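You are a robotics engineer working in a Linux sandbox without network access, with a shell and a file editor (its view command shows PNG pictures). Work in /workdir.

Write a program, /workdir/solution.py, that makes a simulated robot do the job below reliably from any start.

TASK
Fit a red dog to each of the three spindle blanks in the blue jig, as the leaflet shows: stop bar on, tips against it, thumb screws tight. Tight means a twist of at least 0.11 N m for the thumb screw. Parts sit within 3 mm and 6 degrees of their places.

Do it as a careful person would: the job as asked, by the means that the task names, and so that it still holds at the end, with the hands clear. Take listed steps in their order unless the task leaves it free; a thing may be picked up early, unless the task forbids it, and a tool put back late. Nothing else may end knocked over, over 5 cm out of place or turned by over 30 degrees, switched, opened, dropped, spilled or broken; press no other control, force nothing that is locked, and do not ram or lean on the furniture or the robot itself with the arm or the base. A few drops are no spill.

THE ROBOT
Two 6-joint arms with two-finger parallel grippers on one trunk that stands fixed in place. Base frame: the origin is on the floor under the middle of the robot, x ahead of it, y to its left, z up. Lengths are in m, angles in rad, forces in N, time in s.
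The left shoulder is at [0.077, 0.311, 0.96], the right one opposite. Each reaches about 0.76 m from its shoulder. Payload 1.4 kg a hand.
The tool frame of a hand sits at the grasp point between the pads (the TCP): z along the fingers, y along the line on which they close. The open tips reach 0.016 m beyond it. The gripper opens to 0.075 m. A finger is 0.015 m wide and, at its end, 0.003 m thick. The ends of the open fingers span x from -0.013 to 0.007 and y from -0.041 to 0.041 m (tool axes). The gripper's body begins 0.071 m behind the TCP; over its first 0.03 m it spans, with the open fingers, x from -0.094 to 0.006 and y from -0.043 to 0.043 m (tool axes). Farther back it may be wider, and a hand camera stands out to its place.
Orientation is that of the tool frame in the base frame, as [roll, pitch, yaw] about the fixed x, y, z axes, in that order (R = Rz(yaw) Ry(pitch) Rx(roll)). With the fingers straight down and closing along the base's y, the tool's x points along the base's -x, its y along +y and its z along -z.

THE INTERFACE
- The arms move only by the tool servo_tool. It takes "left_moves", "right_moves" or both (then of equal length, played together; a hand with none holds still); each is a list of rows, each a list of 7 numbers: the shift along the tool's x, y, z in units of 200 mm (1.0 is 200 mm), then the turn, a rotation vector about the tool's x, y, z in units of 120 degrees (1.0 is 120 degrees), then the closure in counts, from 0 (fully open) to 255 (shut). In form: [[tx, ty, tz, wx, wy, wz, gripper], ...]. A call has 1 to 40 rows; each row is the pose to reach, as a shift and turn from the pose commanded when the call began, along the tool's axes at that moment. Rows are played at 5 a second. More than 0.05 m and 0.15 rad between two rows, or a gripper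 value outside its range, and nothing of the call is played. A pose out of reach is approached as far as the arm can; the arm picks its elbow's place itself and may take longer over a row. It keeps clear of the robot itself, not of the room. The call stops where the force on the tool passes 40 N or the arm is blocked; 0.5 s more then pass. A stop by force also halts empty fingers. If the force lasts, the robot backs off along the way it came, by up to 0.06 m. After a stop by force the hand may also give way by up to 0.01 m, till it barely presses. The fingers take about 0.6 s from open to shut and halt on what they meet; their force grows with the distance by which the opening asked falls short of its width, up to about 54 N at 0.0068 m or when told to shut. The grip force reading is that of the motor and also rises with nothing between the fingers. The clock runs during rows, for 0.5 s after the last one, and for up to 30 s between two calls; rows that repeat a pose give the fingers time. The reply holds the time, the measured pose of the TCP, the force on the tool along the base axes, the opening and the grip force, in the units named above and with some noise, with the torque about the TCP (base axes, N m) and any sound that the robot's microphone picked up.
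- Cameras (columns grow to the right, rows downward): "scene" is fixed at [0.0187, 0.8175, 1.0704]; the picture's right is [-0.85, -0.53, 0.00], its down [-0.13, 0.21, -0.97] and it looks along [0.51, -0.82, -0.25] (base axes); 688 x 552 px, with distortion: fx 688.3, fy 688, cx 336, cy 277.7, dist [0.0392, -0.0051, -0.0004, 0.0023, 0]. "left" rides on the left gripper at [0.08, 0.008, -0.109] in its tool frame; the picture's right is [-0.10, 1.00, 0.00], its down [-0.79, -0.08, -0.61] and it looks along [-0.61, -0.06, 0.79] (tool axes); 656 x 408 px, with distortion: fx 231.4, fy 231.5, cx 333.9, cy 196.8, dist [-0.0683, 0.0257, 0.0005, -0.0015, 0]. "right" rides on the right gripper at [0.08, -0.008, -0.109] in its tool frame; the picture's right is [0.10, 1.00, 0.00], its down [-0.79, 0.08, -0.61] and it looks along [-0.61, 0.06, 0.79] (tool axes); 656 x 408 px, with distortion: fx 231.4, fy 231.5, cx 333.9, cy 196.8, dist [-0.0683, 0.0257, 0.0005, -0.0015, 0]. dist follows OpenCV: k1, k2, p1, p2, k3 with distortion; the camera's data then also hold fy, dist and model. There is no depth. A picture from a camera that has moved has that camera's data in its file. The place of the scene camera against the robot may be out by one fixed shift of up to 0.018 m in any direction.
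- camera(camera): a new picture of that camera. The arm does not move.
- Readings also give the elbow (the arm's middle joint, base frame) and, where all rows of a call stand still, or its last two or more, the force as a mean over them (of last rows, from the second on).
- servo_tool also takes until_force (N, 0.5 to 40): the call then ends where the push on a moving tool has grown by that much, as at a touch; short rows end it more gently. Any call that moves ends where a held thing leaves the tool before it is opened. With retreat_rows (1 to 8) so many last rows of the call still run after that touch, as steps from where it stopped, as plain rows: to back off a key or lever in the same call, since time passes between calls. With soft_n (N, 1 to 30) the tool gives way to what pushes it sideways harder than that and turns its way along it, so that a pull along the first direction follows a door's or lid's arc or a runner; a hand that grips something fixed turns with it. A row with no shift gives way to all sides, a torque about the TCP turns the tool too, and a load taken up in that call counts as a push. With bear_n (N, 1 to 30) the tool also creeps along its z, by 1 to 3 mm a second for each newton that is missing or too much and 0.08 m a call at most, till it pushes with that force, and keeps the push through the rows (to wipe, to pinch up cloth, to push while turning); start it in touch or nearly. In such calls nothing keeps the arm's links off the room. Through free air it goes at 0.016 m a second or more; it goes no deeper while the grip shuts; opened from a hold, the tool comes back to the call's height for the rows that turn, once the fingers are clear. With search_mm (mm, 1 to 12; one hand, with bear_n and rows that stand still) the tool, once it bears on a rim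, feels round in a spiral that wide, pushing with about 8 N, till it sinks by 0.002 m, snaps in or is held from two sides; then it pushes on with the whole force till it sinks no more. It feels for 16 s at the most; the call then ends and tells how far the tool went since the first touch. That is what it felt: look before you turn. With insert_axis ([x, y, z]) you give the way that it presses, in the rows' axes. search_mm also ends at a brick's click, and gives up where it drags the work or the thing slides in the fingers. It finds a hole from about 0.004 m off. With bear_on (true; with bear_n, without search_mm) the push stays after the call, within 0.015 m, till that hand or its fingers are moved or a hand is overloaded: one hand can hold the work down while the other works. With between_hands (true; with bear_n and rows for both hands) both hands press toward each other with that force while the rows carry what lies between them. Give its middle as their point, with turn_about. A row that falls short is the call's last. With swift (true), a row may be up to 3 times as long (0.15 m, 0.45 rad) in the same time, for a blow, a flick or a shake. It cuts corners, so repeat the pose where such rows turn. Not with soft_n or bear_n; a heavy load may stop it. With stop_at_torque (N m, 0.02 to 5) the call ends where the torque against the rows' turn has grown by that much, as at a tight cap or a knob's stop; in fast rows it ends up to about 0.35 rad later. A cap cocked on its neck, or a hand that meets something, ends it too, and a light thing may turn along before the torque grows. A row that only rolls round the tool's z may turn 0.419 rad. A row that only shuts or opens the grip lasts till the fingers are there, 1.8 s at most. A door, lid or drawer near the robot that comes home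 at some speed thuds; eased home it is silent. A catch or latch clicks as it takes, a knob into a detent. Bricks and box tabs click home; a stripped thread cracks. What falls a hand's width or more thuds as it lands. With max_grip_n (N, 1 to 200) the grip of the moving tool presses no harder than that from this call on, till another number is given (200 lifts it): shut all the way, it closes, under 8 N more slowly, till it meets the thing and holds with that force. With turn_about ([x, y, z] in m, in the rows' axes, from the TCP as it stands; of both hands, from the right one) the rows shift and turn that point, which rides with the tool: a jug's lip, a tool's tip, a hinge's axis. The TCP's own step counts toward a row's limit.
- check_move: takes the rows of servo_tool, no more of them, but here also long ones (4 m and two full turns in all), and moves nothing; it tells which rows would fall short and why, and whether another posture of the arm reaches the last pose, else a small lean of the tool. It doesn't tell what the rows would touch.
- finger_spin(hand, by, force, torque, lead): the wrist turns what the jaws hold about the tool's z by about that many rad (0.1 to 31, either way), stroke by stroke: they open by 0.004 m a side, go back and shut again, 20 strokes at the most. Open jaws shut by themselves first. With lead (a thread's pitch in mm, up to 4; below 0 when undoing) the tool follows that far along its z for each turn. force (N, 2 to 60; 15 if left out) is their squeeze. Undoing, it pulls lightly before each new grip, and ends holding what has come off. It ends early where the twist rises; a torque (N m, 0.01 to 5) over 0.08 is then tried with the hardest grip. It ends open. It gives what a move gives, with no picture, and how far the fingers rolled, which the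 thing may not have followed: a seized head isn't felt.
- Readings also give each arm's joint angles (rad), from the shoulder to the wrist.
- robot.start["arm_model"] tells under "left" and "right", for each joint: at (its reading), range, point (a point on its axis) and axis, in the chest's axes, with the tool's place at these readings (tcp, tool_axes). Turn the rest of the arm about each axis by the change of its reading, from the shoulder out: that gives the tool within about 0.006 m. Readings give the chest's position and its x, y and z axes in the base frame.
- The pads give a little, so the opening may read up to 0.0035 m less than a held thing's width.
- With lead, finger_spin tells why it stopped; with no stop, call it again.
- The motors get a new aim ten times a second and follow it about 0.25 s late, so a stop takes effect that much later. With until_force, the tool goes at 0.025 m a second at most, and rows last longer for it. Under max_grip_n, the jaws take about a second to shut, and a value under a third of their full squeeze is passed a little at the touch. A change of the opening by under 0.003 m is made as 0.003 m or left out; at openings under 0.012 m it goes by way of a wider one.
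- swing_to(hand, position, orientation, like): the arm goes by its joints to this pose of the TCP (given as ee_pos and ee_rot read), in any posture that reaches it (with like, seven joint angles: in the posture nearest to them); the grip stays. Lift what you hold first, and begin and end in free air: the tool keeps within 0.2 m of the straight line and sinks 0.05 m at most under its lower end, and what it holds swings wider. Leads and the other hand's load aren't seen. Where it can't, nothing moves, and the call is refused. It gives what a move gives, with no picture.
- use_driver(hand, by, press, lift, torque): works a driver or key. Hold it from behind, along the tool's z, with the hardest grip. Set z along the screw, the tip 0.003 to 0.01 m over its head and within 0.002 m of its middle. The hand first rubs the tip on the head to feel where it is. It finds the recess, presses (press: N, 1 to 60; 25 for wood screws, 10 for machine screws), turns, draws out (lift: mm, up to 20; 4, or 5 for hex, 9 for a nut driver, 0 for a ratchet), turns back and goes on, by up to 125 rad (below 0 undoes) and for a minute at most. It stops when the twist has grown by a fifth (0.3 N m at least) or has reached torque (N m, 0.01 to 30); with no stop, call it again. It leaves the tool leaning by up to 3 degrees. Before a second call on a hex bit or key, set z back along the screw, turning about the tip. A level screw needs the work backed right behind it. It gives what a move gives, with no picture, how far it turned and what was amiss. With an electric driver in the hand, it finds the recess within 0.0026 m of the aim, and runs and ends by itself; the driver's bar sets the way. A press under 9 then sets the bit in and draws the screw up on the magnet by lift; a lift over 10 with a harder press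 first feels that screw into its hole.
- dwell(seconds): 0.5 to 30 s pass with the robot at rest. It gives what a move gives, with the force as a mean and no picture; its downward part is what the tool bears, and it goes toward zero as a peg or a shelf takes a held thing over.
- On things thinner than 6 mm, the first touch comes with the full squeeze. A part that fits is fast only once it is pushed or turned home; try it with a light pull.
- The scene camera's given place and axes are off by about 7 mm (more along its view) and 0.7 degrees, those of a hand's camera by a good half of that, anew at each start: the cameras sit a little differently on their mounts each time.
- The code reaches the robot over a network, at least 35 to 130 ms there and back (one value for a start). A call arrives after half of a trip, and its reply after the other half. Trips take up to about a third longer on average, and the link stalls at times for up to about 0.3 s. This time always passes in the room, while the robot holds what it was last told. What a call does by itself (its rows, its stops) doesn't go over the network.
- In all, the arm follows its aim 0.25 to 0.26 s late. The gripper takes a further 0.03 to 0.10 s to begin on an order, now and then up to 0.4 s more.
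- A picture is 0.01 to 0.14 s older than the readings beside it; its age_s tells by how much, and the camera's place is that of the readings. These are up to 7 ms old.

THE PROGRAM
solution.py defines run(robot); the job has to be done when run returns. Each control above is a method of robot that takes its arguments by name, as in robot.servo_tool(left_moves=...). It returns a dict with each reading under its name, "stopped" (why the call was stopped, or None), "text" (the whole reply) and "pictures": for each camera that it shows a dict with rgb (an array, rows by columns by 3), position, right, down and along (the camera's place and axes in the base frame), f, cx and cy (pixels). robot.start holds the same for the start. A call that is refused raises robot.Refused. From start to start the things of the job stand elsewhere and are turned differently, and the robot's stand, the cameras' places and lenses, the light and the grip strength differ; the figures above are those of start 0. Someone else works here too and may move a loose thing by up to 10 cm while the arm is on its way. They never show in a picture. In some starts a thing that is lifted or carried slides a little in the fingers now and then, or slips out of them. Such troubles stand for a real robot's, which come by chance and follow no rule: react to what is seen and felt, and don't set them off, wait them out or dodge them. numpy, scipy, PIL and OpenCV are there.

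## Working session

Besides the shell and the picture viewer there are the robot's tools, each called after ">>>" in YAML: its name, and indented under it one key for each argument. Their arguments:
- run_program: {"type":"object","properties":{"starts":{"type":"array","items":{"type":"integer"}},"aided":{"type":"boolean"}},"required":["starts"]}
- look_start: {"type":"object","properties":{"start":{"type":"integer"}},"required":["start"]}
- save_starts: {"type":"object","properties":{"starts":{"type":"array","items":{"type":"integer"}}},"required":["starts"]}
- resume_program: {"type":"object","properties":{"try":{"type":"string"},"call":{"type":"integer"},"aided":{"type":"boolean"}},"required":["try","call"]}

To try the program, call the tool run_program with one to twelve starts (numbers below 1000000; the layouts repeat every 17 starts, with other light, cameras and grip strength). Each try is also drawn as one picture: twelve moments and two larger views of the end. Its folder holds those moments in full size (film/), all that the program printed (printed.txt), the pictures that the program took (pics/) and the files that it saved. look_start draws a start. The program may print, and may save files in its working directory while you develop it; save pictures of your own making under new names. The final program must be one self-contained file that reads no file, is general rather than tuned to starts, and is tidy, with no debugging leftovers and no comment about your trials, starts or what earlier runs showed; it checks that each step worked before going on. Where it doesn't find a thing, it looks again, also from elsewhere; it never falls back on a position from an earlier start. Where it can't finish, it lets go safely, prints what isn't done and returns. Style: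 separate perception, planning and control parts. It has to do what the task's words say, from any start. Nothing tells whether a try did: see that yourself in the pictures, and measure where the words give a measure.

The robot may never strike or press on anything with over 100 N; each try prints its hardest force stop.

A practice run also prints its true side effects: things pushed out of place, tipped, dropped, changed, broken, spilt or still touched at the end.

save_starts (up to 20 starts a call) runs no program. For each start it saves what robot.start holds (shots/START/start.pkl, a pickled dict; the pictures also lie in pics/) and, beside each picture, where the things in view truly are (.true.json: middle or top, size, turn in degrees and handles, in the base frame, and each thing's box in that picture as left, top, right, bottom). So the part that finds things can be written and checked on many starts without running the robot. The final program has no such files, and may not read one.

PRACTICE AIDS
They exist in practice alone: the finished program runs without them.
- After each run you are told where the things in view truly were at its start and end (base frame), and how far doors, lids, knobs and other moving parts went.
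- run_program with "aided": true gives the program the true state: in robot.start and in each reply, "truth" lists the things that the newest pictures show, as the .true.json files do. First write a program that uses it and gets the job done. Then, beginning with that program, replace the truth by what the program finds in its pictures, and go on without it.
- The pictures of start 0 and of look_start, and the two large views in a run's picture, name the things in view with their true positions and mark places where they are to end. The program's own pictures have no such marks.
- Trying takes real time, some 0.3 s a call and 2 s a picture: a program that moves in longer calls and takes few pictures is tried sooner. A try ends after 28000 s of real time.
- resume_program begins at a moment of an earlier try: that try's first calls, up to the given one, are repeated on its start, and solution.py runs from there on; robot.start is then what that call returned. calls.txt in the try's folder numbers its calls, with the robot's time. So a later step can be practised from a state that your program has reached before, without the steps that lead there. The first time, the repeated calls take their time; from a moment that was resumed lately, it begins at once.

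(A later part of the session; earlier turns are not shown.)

```bash
cd /workdir; ls; cat dev/resume.txt; wc -l src/*.py; cat build.py
```

```text
__pycache__
backup
build.py
data
dev
dump_truth.py
par.sh
pics
runs
shots
solution.py
src
start0
/workdir/runs/044_start63/ck_671_far_thumb_screw.pkl
    37 src/00_head.py
   154 src/10_geometry.py
   422 src/20_models.py
   316 src/30_vision.py
   123 src/35_calibration.py
   473 src/40_scene.py
   134 src/50_paths.py
   492 src/55_grips.py
   208 src/60_control.py
   135 src/70_cell.py
   235 src/75_handling.py
   218 src/80_fitting.py
   177 src/90_job.py
  3124 total
"""dev: concatenates src/*.py; `build.py NAME` appends dev/NAME.py and the dev hooks; `final` strips the notes"""
import glob, sys, os, re
os.chdir('/workdir')
def source():
    return '\n\n\n'.join(open(f).read().strip('\n') for f in sorted(glob.glob('src/[0-9]*.py')))+'\n'
if __name__=='__main__':
    text=source(); open('dev/lib.py','w').write(text)
    if len(sys.argv)>1:
        if sys.argv[1]!='final':
            text+='\n\n'+open('dev/hooks.py').read()+'\n\n'+open('dev/%s.py'%sys.argv[1]).read()
        else:
            text=re.sub(r'(?m)^ +(self\.(scene\.)?note|checkpoint)\(.*\n','',text)
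        open('solution.py','w').write(text)
    print(len(text.splitlines()),'lines')
```

```bash
cd /workdir; cat src/90_job.py; cat dev/x_pull2.py; cat dev/hooks.py
```

```text
# ======================================================================================
# The job
# ======================================================================================

ATTEMPTS = 15  # at one step
TIME_LIMIT = 4500  # in seconds of the robot's clock

# A computation that fails on an unusable picture or reading counts as a setback, too.
SETBACKS = (Setback, ArithmeticError, LookupError, ValueError)


class Job(Fitter):
    """Works through the steps of the leaflet, and starts a step over after a setback.

    For the step at hand it counts setbacks and rakes, keeps the tool poses at which a part was
    taken, and counts how often the present hold has failed to seat it (fumbles).
    """

    def __init__(self, robot):
        super().__init__(robot)
        self.done, self.setbacks, self.rakes, self.fumbles = 0, 0, 0, 0
        self.dogs, self.blanks, self.screws, self.tried = {}, {}, {}, []

    def lying_in(self, place):
        """The loose parts that are at a place already, or nearly."""
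        return [part for part in self.scene.loose(place.kind)
                if norm((part.pose - place.pose)[:3, 3]) < 0.025]

    def choose(self, place):
        """The part that was last seen or handled; another one after many setbacks."""
        self.search(place.kind)
        parts = self.lying_in(place) or self.scene.loose(place.kind)
        if not parts:
            raise Setback('no %s was found' % place.kind)
        return parts[-1 - self.setbacks // 3 % len(parts)]

    def staging(self, arm, place, planned):
        """Places at which to lay the load down for a better grip, a planned one first."""
        yield from planned
        grips, obstacles = GRIPS[place.kind], self.scene.things + [FURNITURE]
        deliveries = [Deliveries(chain, place, grips, obstacles) for chain in self.chains]
        for _, aside in staging_places(self.chains, arm.held(), deliveries, obstacles):
            yield aside

    def fetch(self, part, place):
        """Takes a part up, or rakes it toward a better grip; gives any place planned on the way."""
        obstacles = self.scene.others(part) + [FURNITURE]
        k, transfer = plan_transfer(self.chains, part, place, obstacles, self.tried)
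        saving = (transfer.cost if transfer else np.inf) - RAKE_COST - 2 * self.rakes
        if saving > 0:
            arm, path, cost = min(((arm, *plan_rake(arm.calibration.chain, part, obstacles))
                                   for arm in self.arms), key=lambda plan: plan[2])
            self.scene.note('rake', arm.side, saving, cost)
            if cost < saving:
                self.rakes += 1
                self.rake(arm, part, *path)
                return []
        if transfer is None:
            raise Setback('there is no way to grip the %s' % part.kind)
        self.scene.note('plan', SIDES[k], transfer.cost, transfer.place is place, pstr(transfer.grip), list(self.chains[k].joints(transfer.tool).round(2)))
        self.tried, self.fumbles = self.tried + [transfer.tool], 0
        self.take(self.arms[k], part, transfer)
        return [] if transfer.place is place else [transfer.place]

    def put(self, place, seat):
        """Gets a part into a place, by way of the table if it needs another grip, and gives it."""
        for _ in range(5):
            planned = []
            if not any(arm.load for arm in self.arms):
                part = self.inspect(self.choose(place))
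                if place.holds(part):
                    return part
                planned = self.fetch(part, place)
            arm = next((arm for arm in self.arms if arm.load), None)
            if arm is None:
                continue
            way = self.way_in(arm, place) if self.fumbles < 2 else None
            self.fumbles += 1
            if way is None:
                self.scene.note('aside')
                self.set_aside(arm, self.staging(arm, place, planned))
                continue
            self.bring(arm, way)
            self.watch(arm, way)
            seat(arm, way)
            part = self.let_go(arm)
            seen = self.scene.track(self.both_shots(arm), part, HELD, [place.home(part.pose)])
            self.scene.note('confirm', place.kind, seen, twist_between(place.home(part.pose), part.pose))
            if seen and place.holds(part):
                return part
        raise Setback('the %s does not get into its place' % place.kind)

    def fit_bar(self):
        place = bar_place(self.scene.one('jig'))
        bar = self.put(place, self.seat_bar)
        bar.pose, bar.seated = place.home(bar.pose), True

    def fit_dog(self, slot):
        place = dog_place(self.scene.one('jig'), slot)
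        dog = self.dogs[slot] = self.put(place, self.seat_dog)
        dog.pose, dog.seated = place.home(dog.pose), True

    def fit_blank(self, slot):
        place = blank_place(self.scene.one('jig'), slot)
        self.blanks[slot] = self.put(place, self.seat_blank)
        self.push_home(self.blanks[slot], slot)

    def fit_screw(self, slot):
        """Standing a screw in its dog may shift the blank, so that is pushed home once more."""
        if not self.blanks[slot].seated:
            self.fit_blank(slot)
        dog = self.dogs[slot]
        screw = self.screws[slot] = self.put(screw_place(dog), self.seat_screw)
        if screw_depth(dog, screw.pose) < NEAR_SEAT:
            self.push_home(self.blanks[slot], slot)
        self.tighten(screw, dog)

    def check_tips(self):
        """Work on its neighbours may shift a blank; it is then freed, and fitted anew."""
        for slot in SLOT_X:
            if not self.screws[slot].seated:
                self.fit_screw(slot)
        for slot in SLOT_X:
            if not self.is_home(self.blanks[slot], slot):
                self.loosen(self.screws[slot], self.dogs[slot])
                raise Setback('a blank has left the bar')

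    def steps(self):
        """The name of each step, its method and that method's arguments."""
        steps = [('finding the things', self.survey), ('stop bar', self.fit_bar)]
        stages = {'dog': self.fit_dog, 'blank': self.fit_blank, 'thumb screw': self.fit_screw}
        steps += [(where + ' ' + what, method, slot) for what, method in stages.items()
                  for where, slot in zip(('far', 'middle', 'near'), SLOT_X)]
        return steps + [('tips against the bar', self.check_tips)]

    def recover(self):
        """Gets both hands clear after a setback, an empty one first."""
        for arm in sorted(self.arms, key=lambda arm: arm.load is not None):
            with contextlib.suppress(*SETBACKS):
                self.withdraw(arm)
                if not arm.load:
                    self.park(arm)

    def work(self):
        """Does the steps in their order; gives the names of those that are not done."""
        steps = self.steps()
        while (self.done < len(steps) and self.setbacks < ATTEMPTS
               and self.link.reply['clock'] < TIME_LIMIT):
            name, method, *arguments = steps[self.done]
            try:
                method(*arguments)
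                self.done, self.setbacks, self.rakes, self.tried = self.done + 1, 0, 0, []
                checkpoint(self, name.replace(' ', '_'))
            except SETBACKS as setback:
                print('%s: %s' % (name, setback))
                self.setbacks += 1
                checkpoint(self, 'setback')
                self.recover()
        return [name for name, *_ in steps[self.done:]]

    def stand_back(self):
        """Lays down whatever is still held and takes both hands clear."""
        for arm in sorted(self.arms, key=lambda arm: arm.load is None) * 2:
            try:
                if arm.load:
                    self.set_aside(arm)
                self.park(arm)
            except SETBACKS:
                self.recover()


def run(robot):
    """Does the job, takes the hands clear and tells what is left undone."""
    job = Job(robot)
    undone = job.work()
    job.stand_back()
    print('Not done: ' + ', '.join(undone) if undone else 'All three dogs are fitted and tight.')
def show(tag):
    r = TAP._r.camera(camera='scene'); TAP.shots.append(None); t = r['truth']; t = t['things'] if isinstance(t, dict) else t
    builtins.print(tag, *['%s %s y%.0f t%.0f |' % (x['name'][:7], [round(c * 1e3) for c in x['centre']], x['yaw'], x['tilt']) for x in t if x['centre'][0] > .56 and abs(x['centre'][1]) < .1 and x['name'][:3] in ('spi', 'car', 'thu')])
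_loosen = Job.loosen
def _l(s, *a):
    show('before loosen'); _loosen(s, *a); show('loosened')
Job.loosen = _l
def run(robot):
    tap, job = begin(robot, Job); QUIET.update(('locate', 'track'))
    try:
        job.screws = {SLOT_X[0]: [s for s in job.scene.all('screw') if s.seated][0]}
        blank = job.blanks[SLOT_X[0]]; arm = job.arms[1]
        obstacles = job.scene.others(blank) + [FURNITURE]
        p = Pickups(arm.calibration.chain, blank, obstacles)
        best = None
        for n in np.argsort(p.bounds):
            if abs(p.grips.points[n][2] - 0.059) < 1e-4 and p.best(n) and (best is None or p.bounds[n] < p.bounds[best]): best = n
        tool, opening = p.best(best)
        job.approach(arm, blank, tool, opening, way_out(tool))
        arm.set_opening(0, HARDEST_GRIP)
        out = blank.pose[:3, 2]
        for f in (1, 2):
            arm.push([f * out] * 4, arm.pose[:3, 3])
        arm.relax(); arm.set_opening(0.025); arm.leave(); show('pulled')
        undone = job.work(); job.stand_back(); checkpoint(job, 'end'); builtins.print(digest(NOTES)[-1100:], undone)
    except Exception: builtins.print(traceback.format_exc()[-900:])
# ---------------- dev hooks ----------------
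import pickle, time, sys, os, traceback
np.set_printoptions(precision=2, suppress=True, linewidth=170)
import builtins, re, warnings
warnings.filterwarnings('ignore', 'Gimbal')
NOTES = []
def print(*a, **k):
    if 'TAP' not in globals() or 'file' in k: return builtins.print(*a, **k)
    line = ' '.join(str(x) for x in a); NOTES.append(line)
    with open('notes.txt', 'a') as f: f.write(line + '\n')
def digest(L):
    out = []
    for l in L:
        if l.startswith('checkpoint') and 'setback' not in l: w = l.split(); out.append('%s@%s' % (w[2].replace('_thumb', '').replace('finding_the_things', 'survey').replace('far_', 'f').replace('middle_', 'm').replace('near_', 'n'), w[1]))
        elif l.startswith('checkpoint'): out[-1] += '@' + l.split()[1] + '\n'
        elif re.match(r'#\d+ (aside|search|raked)', l): out.append(l.split()[1])
        elif re.match(r'#\d+ (tip|bar) miss', l): out.append('.')
        elif re.match(r'#\d+ short', l): out.append('s%.1f' % (float(l.split()[2]) * 1e3))
        elif re.match(r'#\d+ stroke [2-9]\d', l): out.append('T' + l.split()[2] + ':' + re.search(r'\((.*?)\)', l).group(1).replace(' ', '/'))
        elif l.strip() and not l.startswith(('#', 'resumed')): out.append('!!' + l.strip().replace('hand out of reach, approached as far as the arm can', 'short')[:150])
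    return ' '.join(out).replace('. .', '..').replace('. .', '..')
def _getstate(s):
    d = {**s.__dict__}
    if 'pic' in d: d['rgb'] = None; d['covered'] = np.packbits(d['covered'])
    return d
PICS = {}
def _setstate(s, d):
    s.__dict__.update(d)
    if d['rgb'] is None:
        import glob
        folder, k = s.pic
        if folder not in PICS: PICS[folder] = sorted((f for f in glob.glob(folder + '/pics/*.png') if not os.path.basename(f).startswith('000')), key=lambda f: int(os.path.basename(f).split('_')[0]))
        s.rgb = cv2.imread(PICS[folder][k])[..., ::-1].copy(); s.covered = np.unpackbits(s.covered).reshape(s.rgb.shape[:2]) > 0
        if 'balance' not in d: s.balance = white_balance({'rgb': cv2.imread(folder + '/pics/000_%s.png' % s.side)[..., ::-1]}) if not os.environ.get('NOBAL') else np.ones(3, np.float32)
Shot.__getstate__ = _getstate; Shot.__setstate__ = _setstate
class Tap:
    """logs calls"""
    def __init__(s, robot):
        s._r = robot; s.shots = []; s.start = robot.start; s.Refused = robot.Refused; s.n = 0; s.log = []; s.truth = robot.start.get('truth'); s.t0 = time.time(); s.clock = robot.start.get('clock', 0)
    def __getattr__(s, name):
        if name.startswith('_'): raise AttributeError(name)
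        f = getattr(s._r, name)
        def g(**kw):
            try: r = f(**kw)
            except s.Refused as e:
                print('REFUSED', name, e); raise
            s.n += 1; s.clock = r.get('clock', s.clock)
            if r.get('truth'): s.truth = r['truth']
            odd = [l for l in r.get('text', '').split('\n') if l.strip() and name != 'camera' and not l.startswith(('left_', 'right_', 'clock', 'chest', 'stops so far')) and 'joints allow a turn' not in l]
            if odd or r.get('stopped'): print('   [#%d %s: %s]' % (s.n, name, ' | '.join(odd)[:300] or r['stopped']))
            return r
        return g
import copyreg
class _P(pickle.Pickler):
    def persistent_id(s, o):
        if isinstance(o, Tap): return 'robot'
class _U(pickle.Unpickler):
    robot = None
    def persistent_load(s, pid): return s.robot
    def find_class(s, m, n): return globals()[n] if n in globals() and not m.startswith(('numpy', 'scipy', 'builtins')) else super().find_class(m, n)
import types
_mod = sys.modules.setdefault('job_state', types.ModuleType('job_state'))
for _c in [v for v in list(globals().values()) if isinstance(v, type) and v.__module__ == globals().get('__name__', 'builtins')]:
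    try: _c.__module__ = 'job_state'; setattr(_mod, _c.__name__, _c)
    except Exception: pass
def dump(o, f):
    with open(f, 'wb') as h: _P(h).dump(o)
def undump(f, robot=None):
    with open(f, 'rb') as h:
        u = _U(h); u.robot = robot; return u.load()
def pstr(T):
    return '%s rpy %s' % ((T[:3, 3] * 1000).round(1), np.degrees(Rotation.from_matrix(T[:3, :3]).as_euler('xyz')).round(1))
def tstr(t): return 'rot %s mm %s' % (np.degrees(t[:3]).round(2), (t[3:] * 1000).round(2))
def draw(shot, things, k=2, box=None, gamma=.8, dots=True):
    from PIL import Image, ImageDraw
    box = box or (0, 0, shot.rgb.shape[1], shot.rgb.shape[0])
    im = Image.fromarray((255 * (shot.rgb / 255.) ** gamma).astype('uint8')).crop(box); im = im.resize((int(im.width * k), int(im.height * k)), Image.BICUBIC); d = ImageDraw.Draw(im)
    for t in things:
        if hasattr(t.shape, 'points') and dots:
            for u in (outline(shot, shot.pose, t, [o for o in things if o is not t] + shot.bystanders)[1] - box[:2] + .5) * k - .5:
                d.ellipse([u[0] - .6, u[1] - .6, u[0] + .6, u[1] + .6], fill=(255, 0, 255))
    return im
def tile(ims, out, cols=2):
    from PIL import Image
    w = max(i.width for i in ims); h = max(i.height for i in ims); W = Image.new('RGB', (w * cols, h * ((len(ims) + cols - 1) // cols)))
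    for i, im in enumerate(ims): W.paste(im, ((i % cols) * w, (i // cols) * h))
    W.save(out)
def around(shot, p, half=60):
    u = shot.pixels(np.asarray(p)); x = int(np.clip(u[0], half, 656 - half)); y = int(np.clip(u[1], half, 408 - half)); return (x - half, y - half, x + half, y + half)

RESUME = '/workdir/dev/resume.txt'
def begin(robot, make):
    """dev: wraps the robot, loads a checkpoint when resuming"""
    tap = Tap(robot); global TAP; TAP = tap
    if robot.start.get('clock', 0) > 1:
        f = open(RESUME).read().strip(); job = undump(f, tap); job.__class__ = make; job.arms[0].link.reply = robot.start; tap.n = int(f.split('ck_')[1].split('.')[0].split('_')[0]); print('resumed', f, 'clock', tap.clock)
    else: job = make(tap)
    return tap, job
def checkpoint(job, tag=''):
    if sys.exc_info()[0] not in (None, Setback): print('EXC', traceback.format_exc()[-700:])
    dump(job, 'ck_%d_%s.pkl' % (TAP.n, tag)); print('checkpoint', TAP.n, tag, 'clock', TAP.clock, 'cpu %.0f' % time.process_time(), flush=True)
_shoot = Cell.shoot
def _tapped(s, arm):
    sh = _shoot(s, arm); sh.truth = TAP.truth; sh.n = TAP.n; sh.pic = (os.getcwd(), len(TAP.shots)); TAP.shots.append(None); return sh
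Cell.shoot = _tapped

def _fmt(x):
    if isinstance(x, np.ndarray) and x.shape == (6,) and np.abs(x[3:]).max() < 0.2: return tstr(x)
    if isinstance(x, (float, np.floating)): return '%.4g' % x
    if isinstance(x, (list, tuple)): return '(' + ' '.join(_fmt(y) for y in x) + ')'
    return str(x)
QUIET = {'sight', 'fitting', 'leaflet'}
def _note(s, *a):
    if a[0] not in QUIET and 'TAP' in globals(): print('#%d' % TAP.n, *[_fmt(x) for x in a], flush=True)
Scene.note = _note
_track = Scene.track
def _tracked(s, shots, part, *a, **k):
    if 'TAP' in globals(): dump((s, shots, part, a, k), 'tr_%03d.pkl' % TAP.n)
    ok = _track(s, shots, part, *a, **k)
    if 'TAP' in globals() and DRAW:
        tile([draw(sh, s.others(part) + [part], 3, around(sh, part.middle, 90)) for sh in shots], 'tr_%03d.jpg' % TAP.n, len(shots))
    return ok
DRAW = True
Scene.track = _tracked
def injig(cell, pose):
    return inv(cell.scene.one('jig').pose) @ pose

def _dumping(cls, name):
    f = getattr(cls, name)
    def g(s, *a, **k):
        if 'TAP' in globals(): dump((s, a, k), '%s_%03d_%d.pkl' % (name, TAP.n, next(_COUNT)))
        return f(s, *a, **k)
    setattr(cls, name, g)
_COUNT = itertools.count()
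for _n in DUMPED if 'DUMPED' in globals() else ('recognise',): _dumping(Scene, _n)

_follow = Arm.follow
def _followed(s, *legs, **k):
    q0 = s.joints
    _follow(s, *legs, **k)
    if 'TAP' in globals():
        end = np.array(legs[-1][-1]); prev = np.array(legs[-2][-1]) if len(legs) > 1 else np.array(legs[-1][-2]) if len(legs[-1]) > 1 and k.get('stride', 1) > .02 else q0
        with open('moves.txt', 'a') as f: print(TAP.n, int(s.side == 'right'), k.get('stride', .035), norm(k.get('force', 0)), WEIGHTS[s.load.kind] if s.load else 0, *end, *(s.joints - end), *(end - prev), *s.senses, *twist_between(s.chain.tool(end), s.pose)[3:], file=f)
Arm.follow = _followed
```

```bash
cd /workdir; cat src/80_fitting.py; cat src/00_head.py
```

```text
# ======================================================================================
# Control: fitting the parts into the jig
# ======================================================================================

LEAN = 7 * DEG  # of a part whose tip feels for a hole
DOG_TIP = -DOG_TAIL * MM * Z
TIP_GAP = 0.8 * MM  # the most that may be measured between the bar and a tip that touches it
IN_THREAD = stiffness(1 * DEG, np.array([0.4, 0.4, 2]) * MM)

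# Grips (N) and twists (N m) for the screws. A twist counts from the reading of a screw that runs
# freely, which is the joints' friction; the tight one leaves a margin over the 0.11 N m asked for.
LIGHT_GRIP, FIRM_GRIP, GRIP_STEP = 8, 27, 9
SEATED_TWIST, TIGHT_TWIST = 0.06, 0.16


def raised(pose, height):
    """A pose some mm higher."""
    return shift(height * MM * Z) @ pose


class Fitter(Handler):
    """Seats held parts, pushes the blanks home and tightens the screws.

    Each seat method begins at the start of a way in, with the other camera on it, and ends ready
    to let go.
    """

    def seat_bar(self, arm, way):
        """Lowers the bar over the chamfered pins."""
        entry, bias = raised(way[-1], PIN_TOP - PIN_BLOCK_TOP), np.zeros(3)
        wiggle = [1.5 * sway - 3 * Z for sway in (0 * X, X, Y, -X, -Y, X, Y, -X, -Y, 0 * X)]
        for _ in range(5):
            self.move_load(arm, raised(entry, 18), shift(bias) @ raised(entry, 10))
            self.observe(arm)
            self.move_load(arm, shift(bias) @ raised(entry, -4), stride=0.003)
            arm.push(wiggle, entry[:3, 3])
            miss = self.observe(arm, pressing=True)[:3, 3] - entry[:3, 3]
            self.scene.note('bar miss', miss * 1e3)
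            if miss[2] < -3.5 * MM:
                self.move_load(arm, raised(way[-1], -1), force=-2 * Z)
                arm.relax()
                return
            arm.relax()
            bias[:2] -= 0.3 * miss[:2]
        raise Setback('the bar does not go on the pins')

    def feel_in(self, arm, entry, tip, directions, short, snug):
        """Lands a tip leaning, short of a hole, and drags it on until its low edge has dropped in.

        entry is the part's pose with the tip in the hole's mouth. There is one try for each of
        the directions of the drag; snug is how far off the middle a tip that is in may be.
        """
        mouth = carry(entry, tip)
        for direction in directions:
            leaning = swivel(entry, mouth, LEAN * np.cross(Z, direction))
            leaning = shift(-short * direction) @ leaning
            self.move_load(arm, raised(leaning, 20), raised(leaning, 11))
            self.observe(arm)
            self.move_load(arm, raised(leaning, -1.5), stride=0.003)
            arm.push([drag * direction - 2 * Z for drag in (0, 1, 1.5, 2, 2.5, 3, 3.5, 3.5)],
                     carry(arm.held().pose, tip))
            miss = carry(self.observe(arm, pressing=True), tip) - mouth
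            self.scene.note('tip miss', miss * 1e3, direction, list(arm.joints.round(2)))
            depth, aside = -miss[2], norm(miss[:2])
            if depth > 0.8 * MM and aside < (6 * MM if depth > 3 * MM else snug + 0.4 * depth):
                return
            arm.relax()
        raise Setback('the %s does not find its hole' % arm.load.kind)

    def seat_dog(self, arm, way):
        """Feels the dog's tail into a corner of its slot and lowers it."""
        entry = raised(way[-1], SLOT_TOP - BORE_HEIGHT + DOG_TAIL)
        corners = unit(grid((-1, 1), (-1, 1), [0])) @ self.scene.one('jig').pose[:3, :3].T
        inward = sorted(corners, key=lambda corner: corner @ (entry - arm.chain.base)[:3, 3])
        self.feel_in(arm, entry, DOG_TIP, inward[:2] * 2, 3 * MM, 1.3 * MM)
        self.move_load(arm, raised(entry, -5), raised(way[-1], -1), stride=0.003, force=-2.5 * Z)
        self.scene.note('dog down', twist_between(way[-1], arm.held().pose), arm.reading('force'))
        arm.relax()

    def seat_blank(self, arm, way):
        """Lays the blank in its notches and slides it through the dog."""
        laid, ahead = way[-2], -way[-1][:3, 2]
        self.move_load(arm, raised(laid, 20), raised(laid, 11))
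        self.observe(arm)
        self.move_load(arm, raised(laid, -1), stride=0.003, force=-Z)
        self.move_load(arm, way[-1], stride=0.002, force=2 * ahead - 2 * Z)
        for push in (3, 4, 5, 5):
            self.scene.note('slid', twist_between(way[-1], arm.held().pose), arm.reading('force'))
            if (arm.held().pose - way[-1])[:3, 3] @ ahead > -5 * MM:
                arm.relax()
                return
            arm.push([push * ahead - Z] * 3, arm.pose[:3, 3])
        raise Setback('the blank does not slide through the dog')

    def is_home(self, blank, slot):
        """Sees whether the tip of a blank is against the bar; only then is the blank seated."""
        home, blank.seated = blank_pose(self.scene.one('jig'), slot, 0), False
        shots = self.look_twice(probes_on(blank.at(home)), (0.13, 0.25))
        short = self.scene.gauge_along(shots, blank, home, np.arange(-2, 20, 0.5) * MM)
        self.scene.note('short', short)
        if short < TIP_GAP:
            blank.pose, blank.seated = home, True
        return blank.seated

    def push_home(self, blank, slot):
        """Pushes a blank by its collar until the tip is against the bar."""
        home, blank.seated = blank_pose(self.scene.one('jig'), slot, 0), False
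        obstacles = self.scene.others(blank) + [FURNITURE]
        arm, path, _ = min(((arm, *plan_push(arm.calibration.chain, home, obstacles))
                            for arm in self.arms), key=lambda plan: plan[2])
        if path is None:
            raise Setback('there is no way to push the blank')
        hover, behind, touch = path
        for overtravel in (10, 16, 22):
            self.make_room(arm)
            arm.set_opening(0, LIGHT_GRIP)
            arm.trim = np.eye(4)
            self.travel(arm, arm.joints_for(hover))
            shot = self.shoot(arm)
            self.scene.locate(shot)
            arm.trim_by(shot)
            arm.glide(behind)
            arm.glide(shift(-overtravel * MM * home[:3, 2]) @ touch, stride=0.003)
            self.scene.note('pushed', twist_between(touch, arm.pose), arm.reading('force'))
            arm.glide(behind, hover)
            if self.is_home(blank, slot):
                return
        raise Setback('the blank does not come up to the bar')

    def seat_screw(self, arm, way):
        """Stands the screw in the mouth of the threaded hole."""
        entry = raised(way[-1], SCREW_START)
        inward = unit((arm.chain.base - entry)[:3, 3] * [1, 1, 0])
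        directions = turn(Z, np.array([0, 0, 40, -40, 0]) * DEG)[:, :3, :3] @ inward
        self.feel_in(arm, entry, SCREW_TIP * MM * Z, directions, 1.5 * MM, 0.9 * MM)
        self.move_load(arm, raised(entry, -3), way[-1], stride=0.003, force=-2.5 * Z)
        arm.relax()

    def gauge(self, arm, screw, dog):
        """How deep a screw stands in its dog, in mm; the hand steers by the same picture."""
        shot = self.shoot(arm)
        self.scene.locate(shot)
        arm.trim_by(shot)
        if not self.scene.track([shot], screw, IN_THREAD):
            raise Setback('the screw is not seen in its dog')
        depth = screw_depth(dog, screw.pose)
        screw.pose = screw_pose(dog, depth)
        return depth

    def stroke(self, arm, path, grip, limit=np.inf):
        """Turns a screw along a path and goes back open; gives the twist.

        The stroke ends early where two readings in a row pass a limit.
        """
        arm.set_opening(0, grip)
        twists, done = [], 1
        for leg in np.array_split(path[1:], max(len(path) // 4, 2) if limit < np.inf else 1):
            arm.follow(leg, force=-1.5 * Z)
            twists, done = twists[-1:] + [arm.reading('moment')[2]], done + len(leg)
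            if len(twists) == 2 and min(twists) > limit:
                break
        self.scene.note('stroke', grip, done, arm.gap, twists, arm.reading('force'))
        arm.relax()
        arm.set_opening(TURNING_GAP)
        arm.follow(path[:done][::-1])
        return min(twists)

    def straddle(self, screw, dog, sense):
        """Brings open jaws around a screw's head; gives the arm and its stroke, in (1) or out."""
        obstacles = self.scene.others(screw) + [FURNITURE]
        arm, grips, merit = max(((arm, *plan_strokes(arm.calibration.chain, dog, obstacles))
                                 for arm in self.arms), key=lambda plan: plan[2])
        self.scene.note('strokes', arm.side, merit, len(grips))
        if not merit:
            raise Setback('there is no way to turn the screw')
        grips = grips[::sense]
        self.make_room(arm)
        arm.set_opening(TURNING_GAP)
        arm.trim = np.eye(4)
        self.travel(arm, arm.joints_for(raised(screw.pose @ grips[0], 28)))
        for height in (12, 0):
            self.gauge(arm, screw, dog)
            arm.glide(raised(screw.pose @ grips[0], height))
        return arm, grips

    def loosen(self, screw, dog):
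        """Takes a tight screw off its blank by one stroke."""
        screw.seated = False
        arm, grips = self.straddle(screw, dog, -1)
        self.stroke(arm, arm.joints_for(screw.pose @ grips), HARDEST_GRIP)
        arm.leave()

    def tighten(self, screw, dog):
        """Runs a screw in with a light grip, which slips at the seat, then with ever firmer ones.

        It is tight once it is seen to be down on the blank and is felt to bear the twist.
        """
        screw.pose = screw_pose(dog, screw_depth(dog, screw.pose))
        arm, grips = self.straddle(screw, dog, 1)
        depths, twists, grip = [screw_depth(dog, screw.pose)], [0.0], LIGHT_GRIP
        for _ in range(45):
            path, running = arm.joints_for(screw.pose @ grips), np.median(twists)
            firm = grip > LIGHT_GRIP
            twist = self.stroke(arm, path, grip, running + TIGHT_TWIST if firm else np.inf)
            twists += [] if firm else [twist]
            depths.append(self.gauge(arm, screw, dog))
            self.scene.note('depth', depths[-1])
            near_seat = depths[-1] > NEAR_SEAT
            if firm and near_seat and twist > running + TIGHT_TWIST:
                screw.seated = True
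                arm.leave()
                return
            if near_seat and twist > running + SEATED_TWIST:
                grip = max(grip + GRIP_STEP, FIRM_GRIP)
            elif not (firm and near_seat):
                stalled = len(depths) > 3 and depths[-1] < depths[-4] + 0.3
                grip = FIRM_GRIP if stalled else LIGHT_GRIP
        raise Setback('the screw does not come tight')
"""Fits three carrier dogs to three spindle blanks in the setting jig.

Order of work: stop bar, dogs, blanks, thumb screws. The hand cameras locate every thing by
fitting its outline, and the jig serves as the target that calibrates them.

The parts of this file:
    Basics      geometry, the arms' kinematics, and drawings of the things and of the hands
    Perception  from pictures to the poses of the hands and of the things
    Planning    clear routes, viewpoints, grips and strokes; nothing here moves the robot
    Control     the arms' motions, and the skills that are made of them
    The job     the steps in their order, and what is done after a setback

Lengths are in metres and angles in radians, except in the drawings of the things (mm).
A pose is a 4 x 4 matrix in the base frame; a twist is a rotation vector and a shift.
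"""
import contextlib
import copy
import functools
import itertools
from dataclasses import dataclass

import cv2
import numpy as np
from scipy.spatial import ConvexHull, cKDTree
from scipy.spatial.transform import Rotation

MM = 0.001
DEG = np.pi / 180
X, Y, Z = np.eye(3)
SIDES = ('left', 'right')
TABLE_TOP = 0.74
inv = np.linalg.inv
norm = np.linalg.norm


class Setback(Exception):
    """A step did not work out."""
```

```bash
cd /workdir; python3 build.py x_pull2; ls runs | tail -20; ls runs/044_start63 | grep ck_
```

```text
3322 lines
044_start67
044_start68
044_start69
044_start70
044_start71
045_start63
046_start63
047_start63
048_start63
049_start63
050_start72
050_start73
050_start74
050_start75
050_start76
050_start77
050_start78
050_start79
050_start80
050_start81
ck_1068_near_thumb_screw.pkl
ck_1069_end.pkl
ck_108_stop_bar.pkl
ck_145_far_dog.pkl
ck_188_middle_dog.pkl
ck_223_near_dog.pkl
ck_279_far_blank.pkl
ck_326_middle_blank.pkl
ck_373_near_blank.pkl
ck_381_setback.pkl
ck_64_finding_the_things.pkl
ck_671_far_thumb_screw.pkl
ck_882_middle_thumb_screw.pkl
```

>>> resume_program:
  try: "044_start63"
  call: 671
  aided: true

```text
start 63: the program ran to its end; ended at 2359 s after 535 calls; force stops 0; side effects: none; picture: runs/051_start63/film.png
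truly, at the start (base frame, m): stop bar middle [0.658, 0.179, 0.761], turned 49.0 degrees; carrier dog middle [0.55, 0.235, 0.784], turned -90.0 degrees; spindle blank middle [0.444, -0.319, 0.77], turned 176.0 degrees; carrier dog middle [0.55, 0.175, 0.784], turned -90.0 degrees; spindle blank middle [0.493, -0.309, 0.77], turned 102.0 degrees; carrier dog middle [0.55, 0.115, 0.784], turned -90.0 degrees; spindle blank middle [0.542, -0.298, 0.77], turned 28.0 degrees; thumb screw middle [0.462, 0.308, 0.751], turned -12.0 degrees; thumb screw middle [0.406, 0.212, 0.751], turned -170.0 degrees; thumb screw middle [0.427, 0.134, 0.751], turned 114.0 degrees; blank board middle [0.493, -0.309, 0.755], turned -78.0 degrees; dog board middle [0.55, 0.175, 0.763], turned -90.0 degrees
truly, at the end (base frame, m): stop bar middle [0.54, 0.015, 0.795], turned 90.0 degrees; carrier dog middle [0.595, -0.012, 0.785], turned -93.0 degrees; spindle blank middle [0.485, -0.063, 0.798], turned 0.0 degrees; carrier dog middle [0.485, -0.012, 0.785], turned -93.0 degrees; spindle blank middle [0.54, -0.064, 0.798], turned 0.0 degrees; carrier dog middle [0.54, -0.012, 0.785], turned -93.0 degrees; spindle blank middle [0.595, -0.063, 0.798], turned 0.0 degrees; thumb screw middle [0.54, -0.012, 0.82], turned -57.0 degrees; thumb screw middle [0.595, -0.012, 0.82], turned 102.0 degrees; thumb screw middle [0.485, -0.012, 0.82], turned -141.0 degrees; blank board middle [0.494, -0.309, 0.755], turned -78.0 degrees
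pulled carrier [595, -12, 785] y-93 t0 | spindle [595, -68, 798] y0 t90 | thumb s [595, -12, 820] y102 t0 |
before loosen carrier [595, -12, 785] y-93 t0 | spindle [595, -68, 798] y0 t90 | thumb s [595, -12, 820] y102 t0 |
loosened carrier [595, -12, 785] y-89 t0 | spindle [595, -68, 798] y0 t90 | thumb s [595, -12, 820] y-161 t0 |
.... s-1.1 T27:0.25/0.23 mscrew@909 . s-1.0 T27:0.06/-0.03 T27:0.01/0.02 T27:0.17/0.13 T36:0.29/0.3 nscrew@1089 s3.8 T200:0 !!tips against the bar: a blank has left the bar@1108
 s-1.1 s-0.7 T27:0.13/0.16 T36:0.26/0.21 s-0.6 s-0.6 s-0.8 tips_against_the_bar@1202 end@1203 []
```

View /workdir/runs/051_start63/film.png

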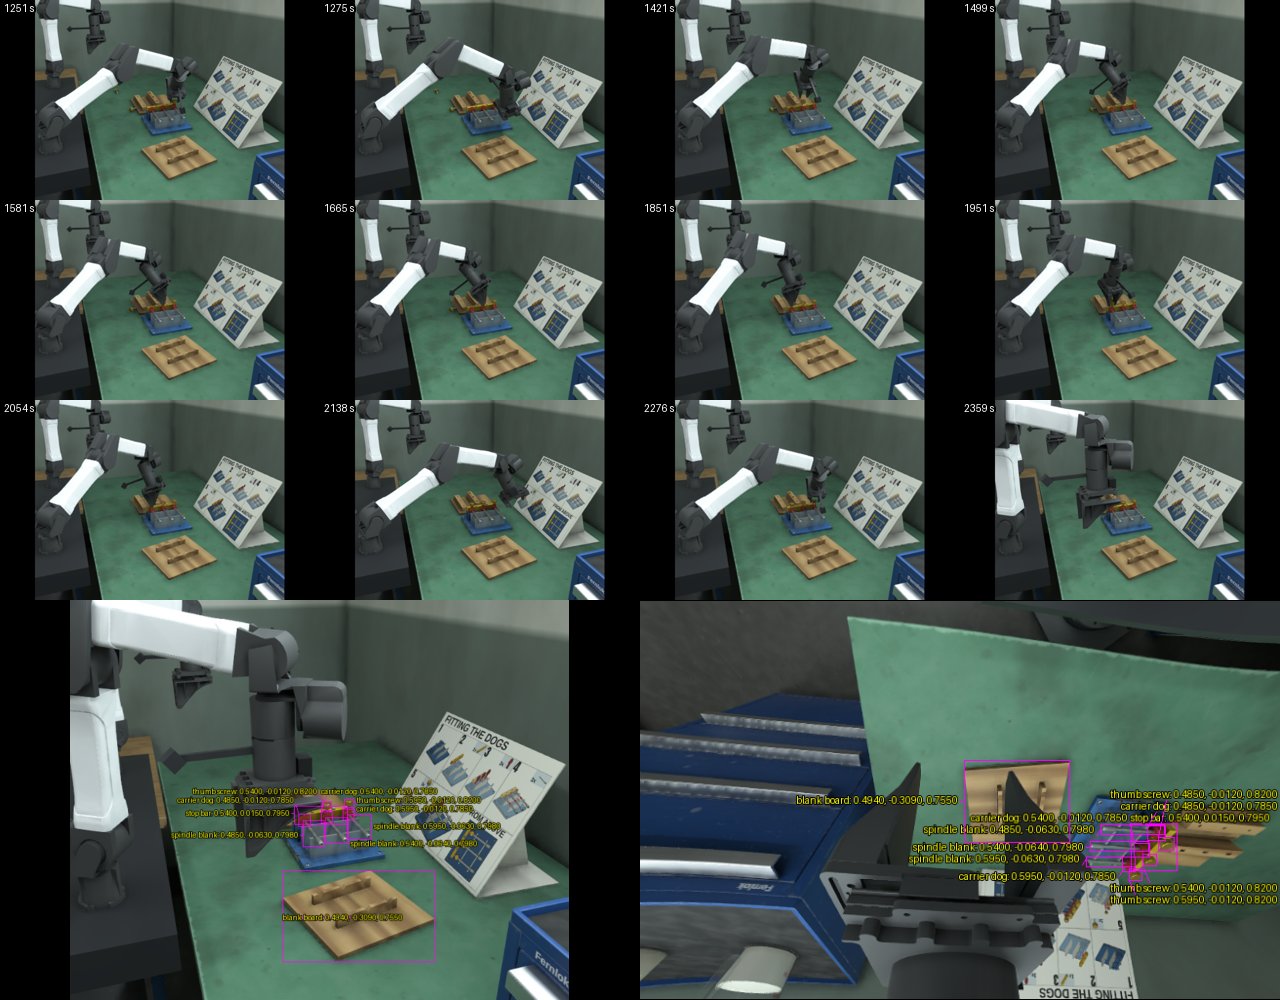

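```bash
cd /workdir; python3 build.py final; cat /tmp/lint.py | head -50; python3 /tmp/lint.py; python3 dev/names.py solution.py; awk 'length>100' solution.py | wc -l; grep -n "note\|checkpoint\|TAP\|truth\|open(" solution.py
```

```text
3122 lines
import ast,glob,sys
for f in sorted(glob.glob('/workdir/src/[0-9]*.py')):
    t=open(f).read()
    for i,l in enumerate(t.splitlines(),1):
        if len(l)>100 and '.note(' not in l: print('%s:%d: %s'%(f[13:15],i,l))
if len(sys.argv)>1:
  for f in sorted(glob.glob('/workdir/src/[0-9]*.py')):
    m=ast.parse(open(f).read()); out=[]
    for n in m.body:
        if isinstance(n,(ast.FunctionDef,ast.ClassDef)):
            if not ast.get_docstring(n): out.append('%s(%d)'%(n.name,n.end_lineno-n.lineno))
            if isinstance(n,ast.ClassDef):
                out+=['%s.%s(%d)'%(n.name,k.name,k.end_lineno-k.lineno) for k in n.body if isinstance(k,ast.FunctionDef) and not ast.get_docstring(k) and k.name!='__init__']
    print(f[13:],' '.join(out))
unused local edge_maps du
unused local edge_maps dv
unused local align spread
unused local painted_points colours
unused local painted_points seen
unused local unrest in_hole
unused local free_notches taken
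unused local resample marks
unused local route first
unused local route last
unused local viewpoints tool
unused local rows_to closure
unused local wanted held
unused local staging grips
undefined []
unused ['run']
unused methods []
long []
0
```

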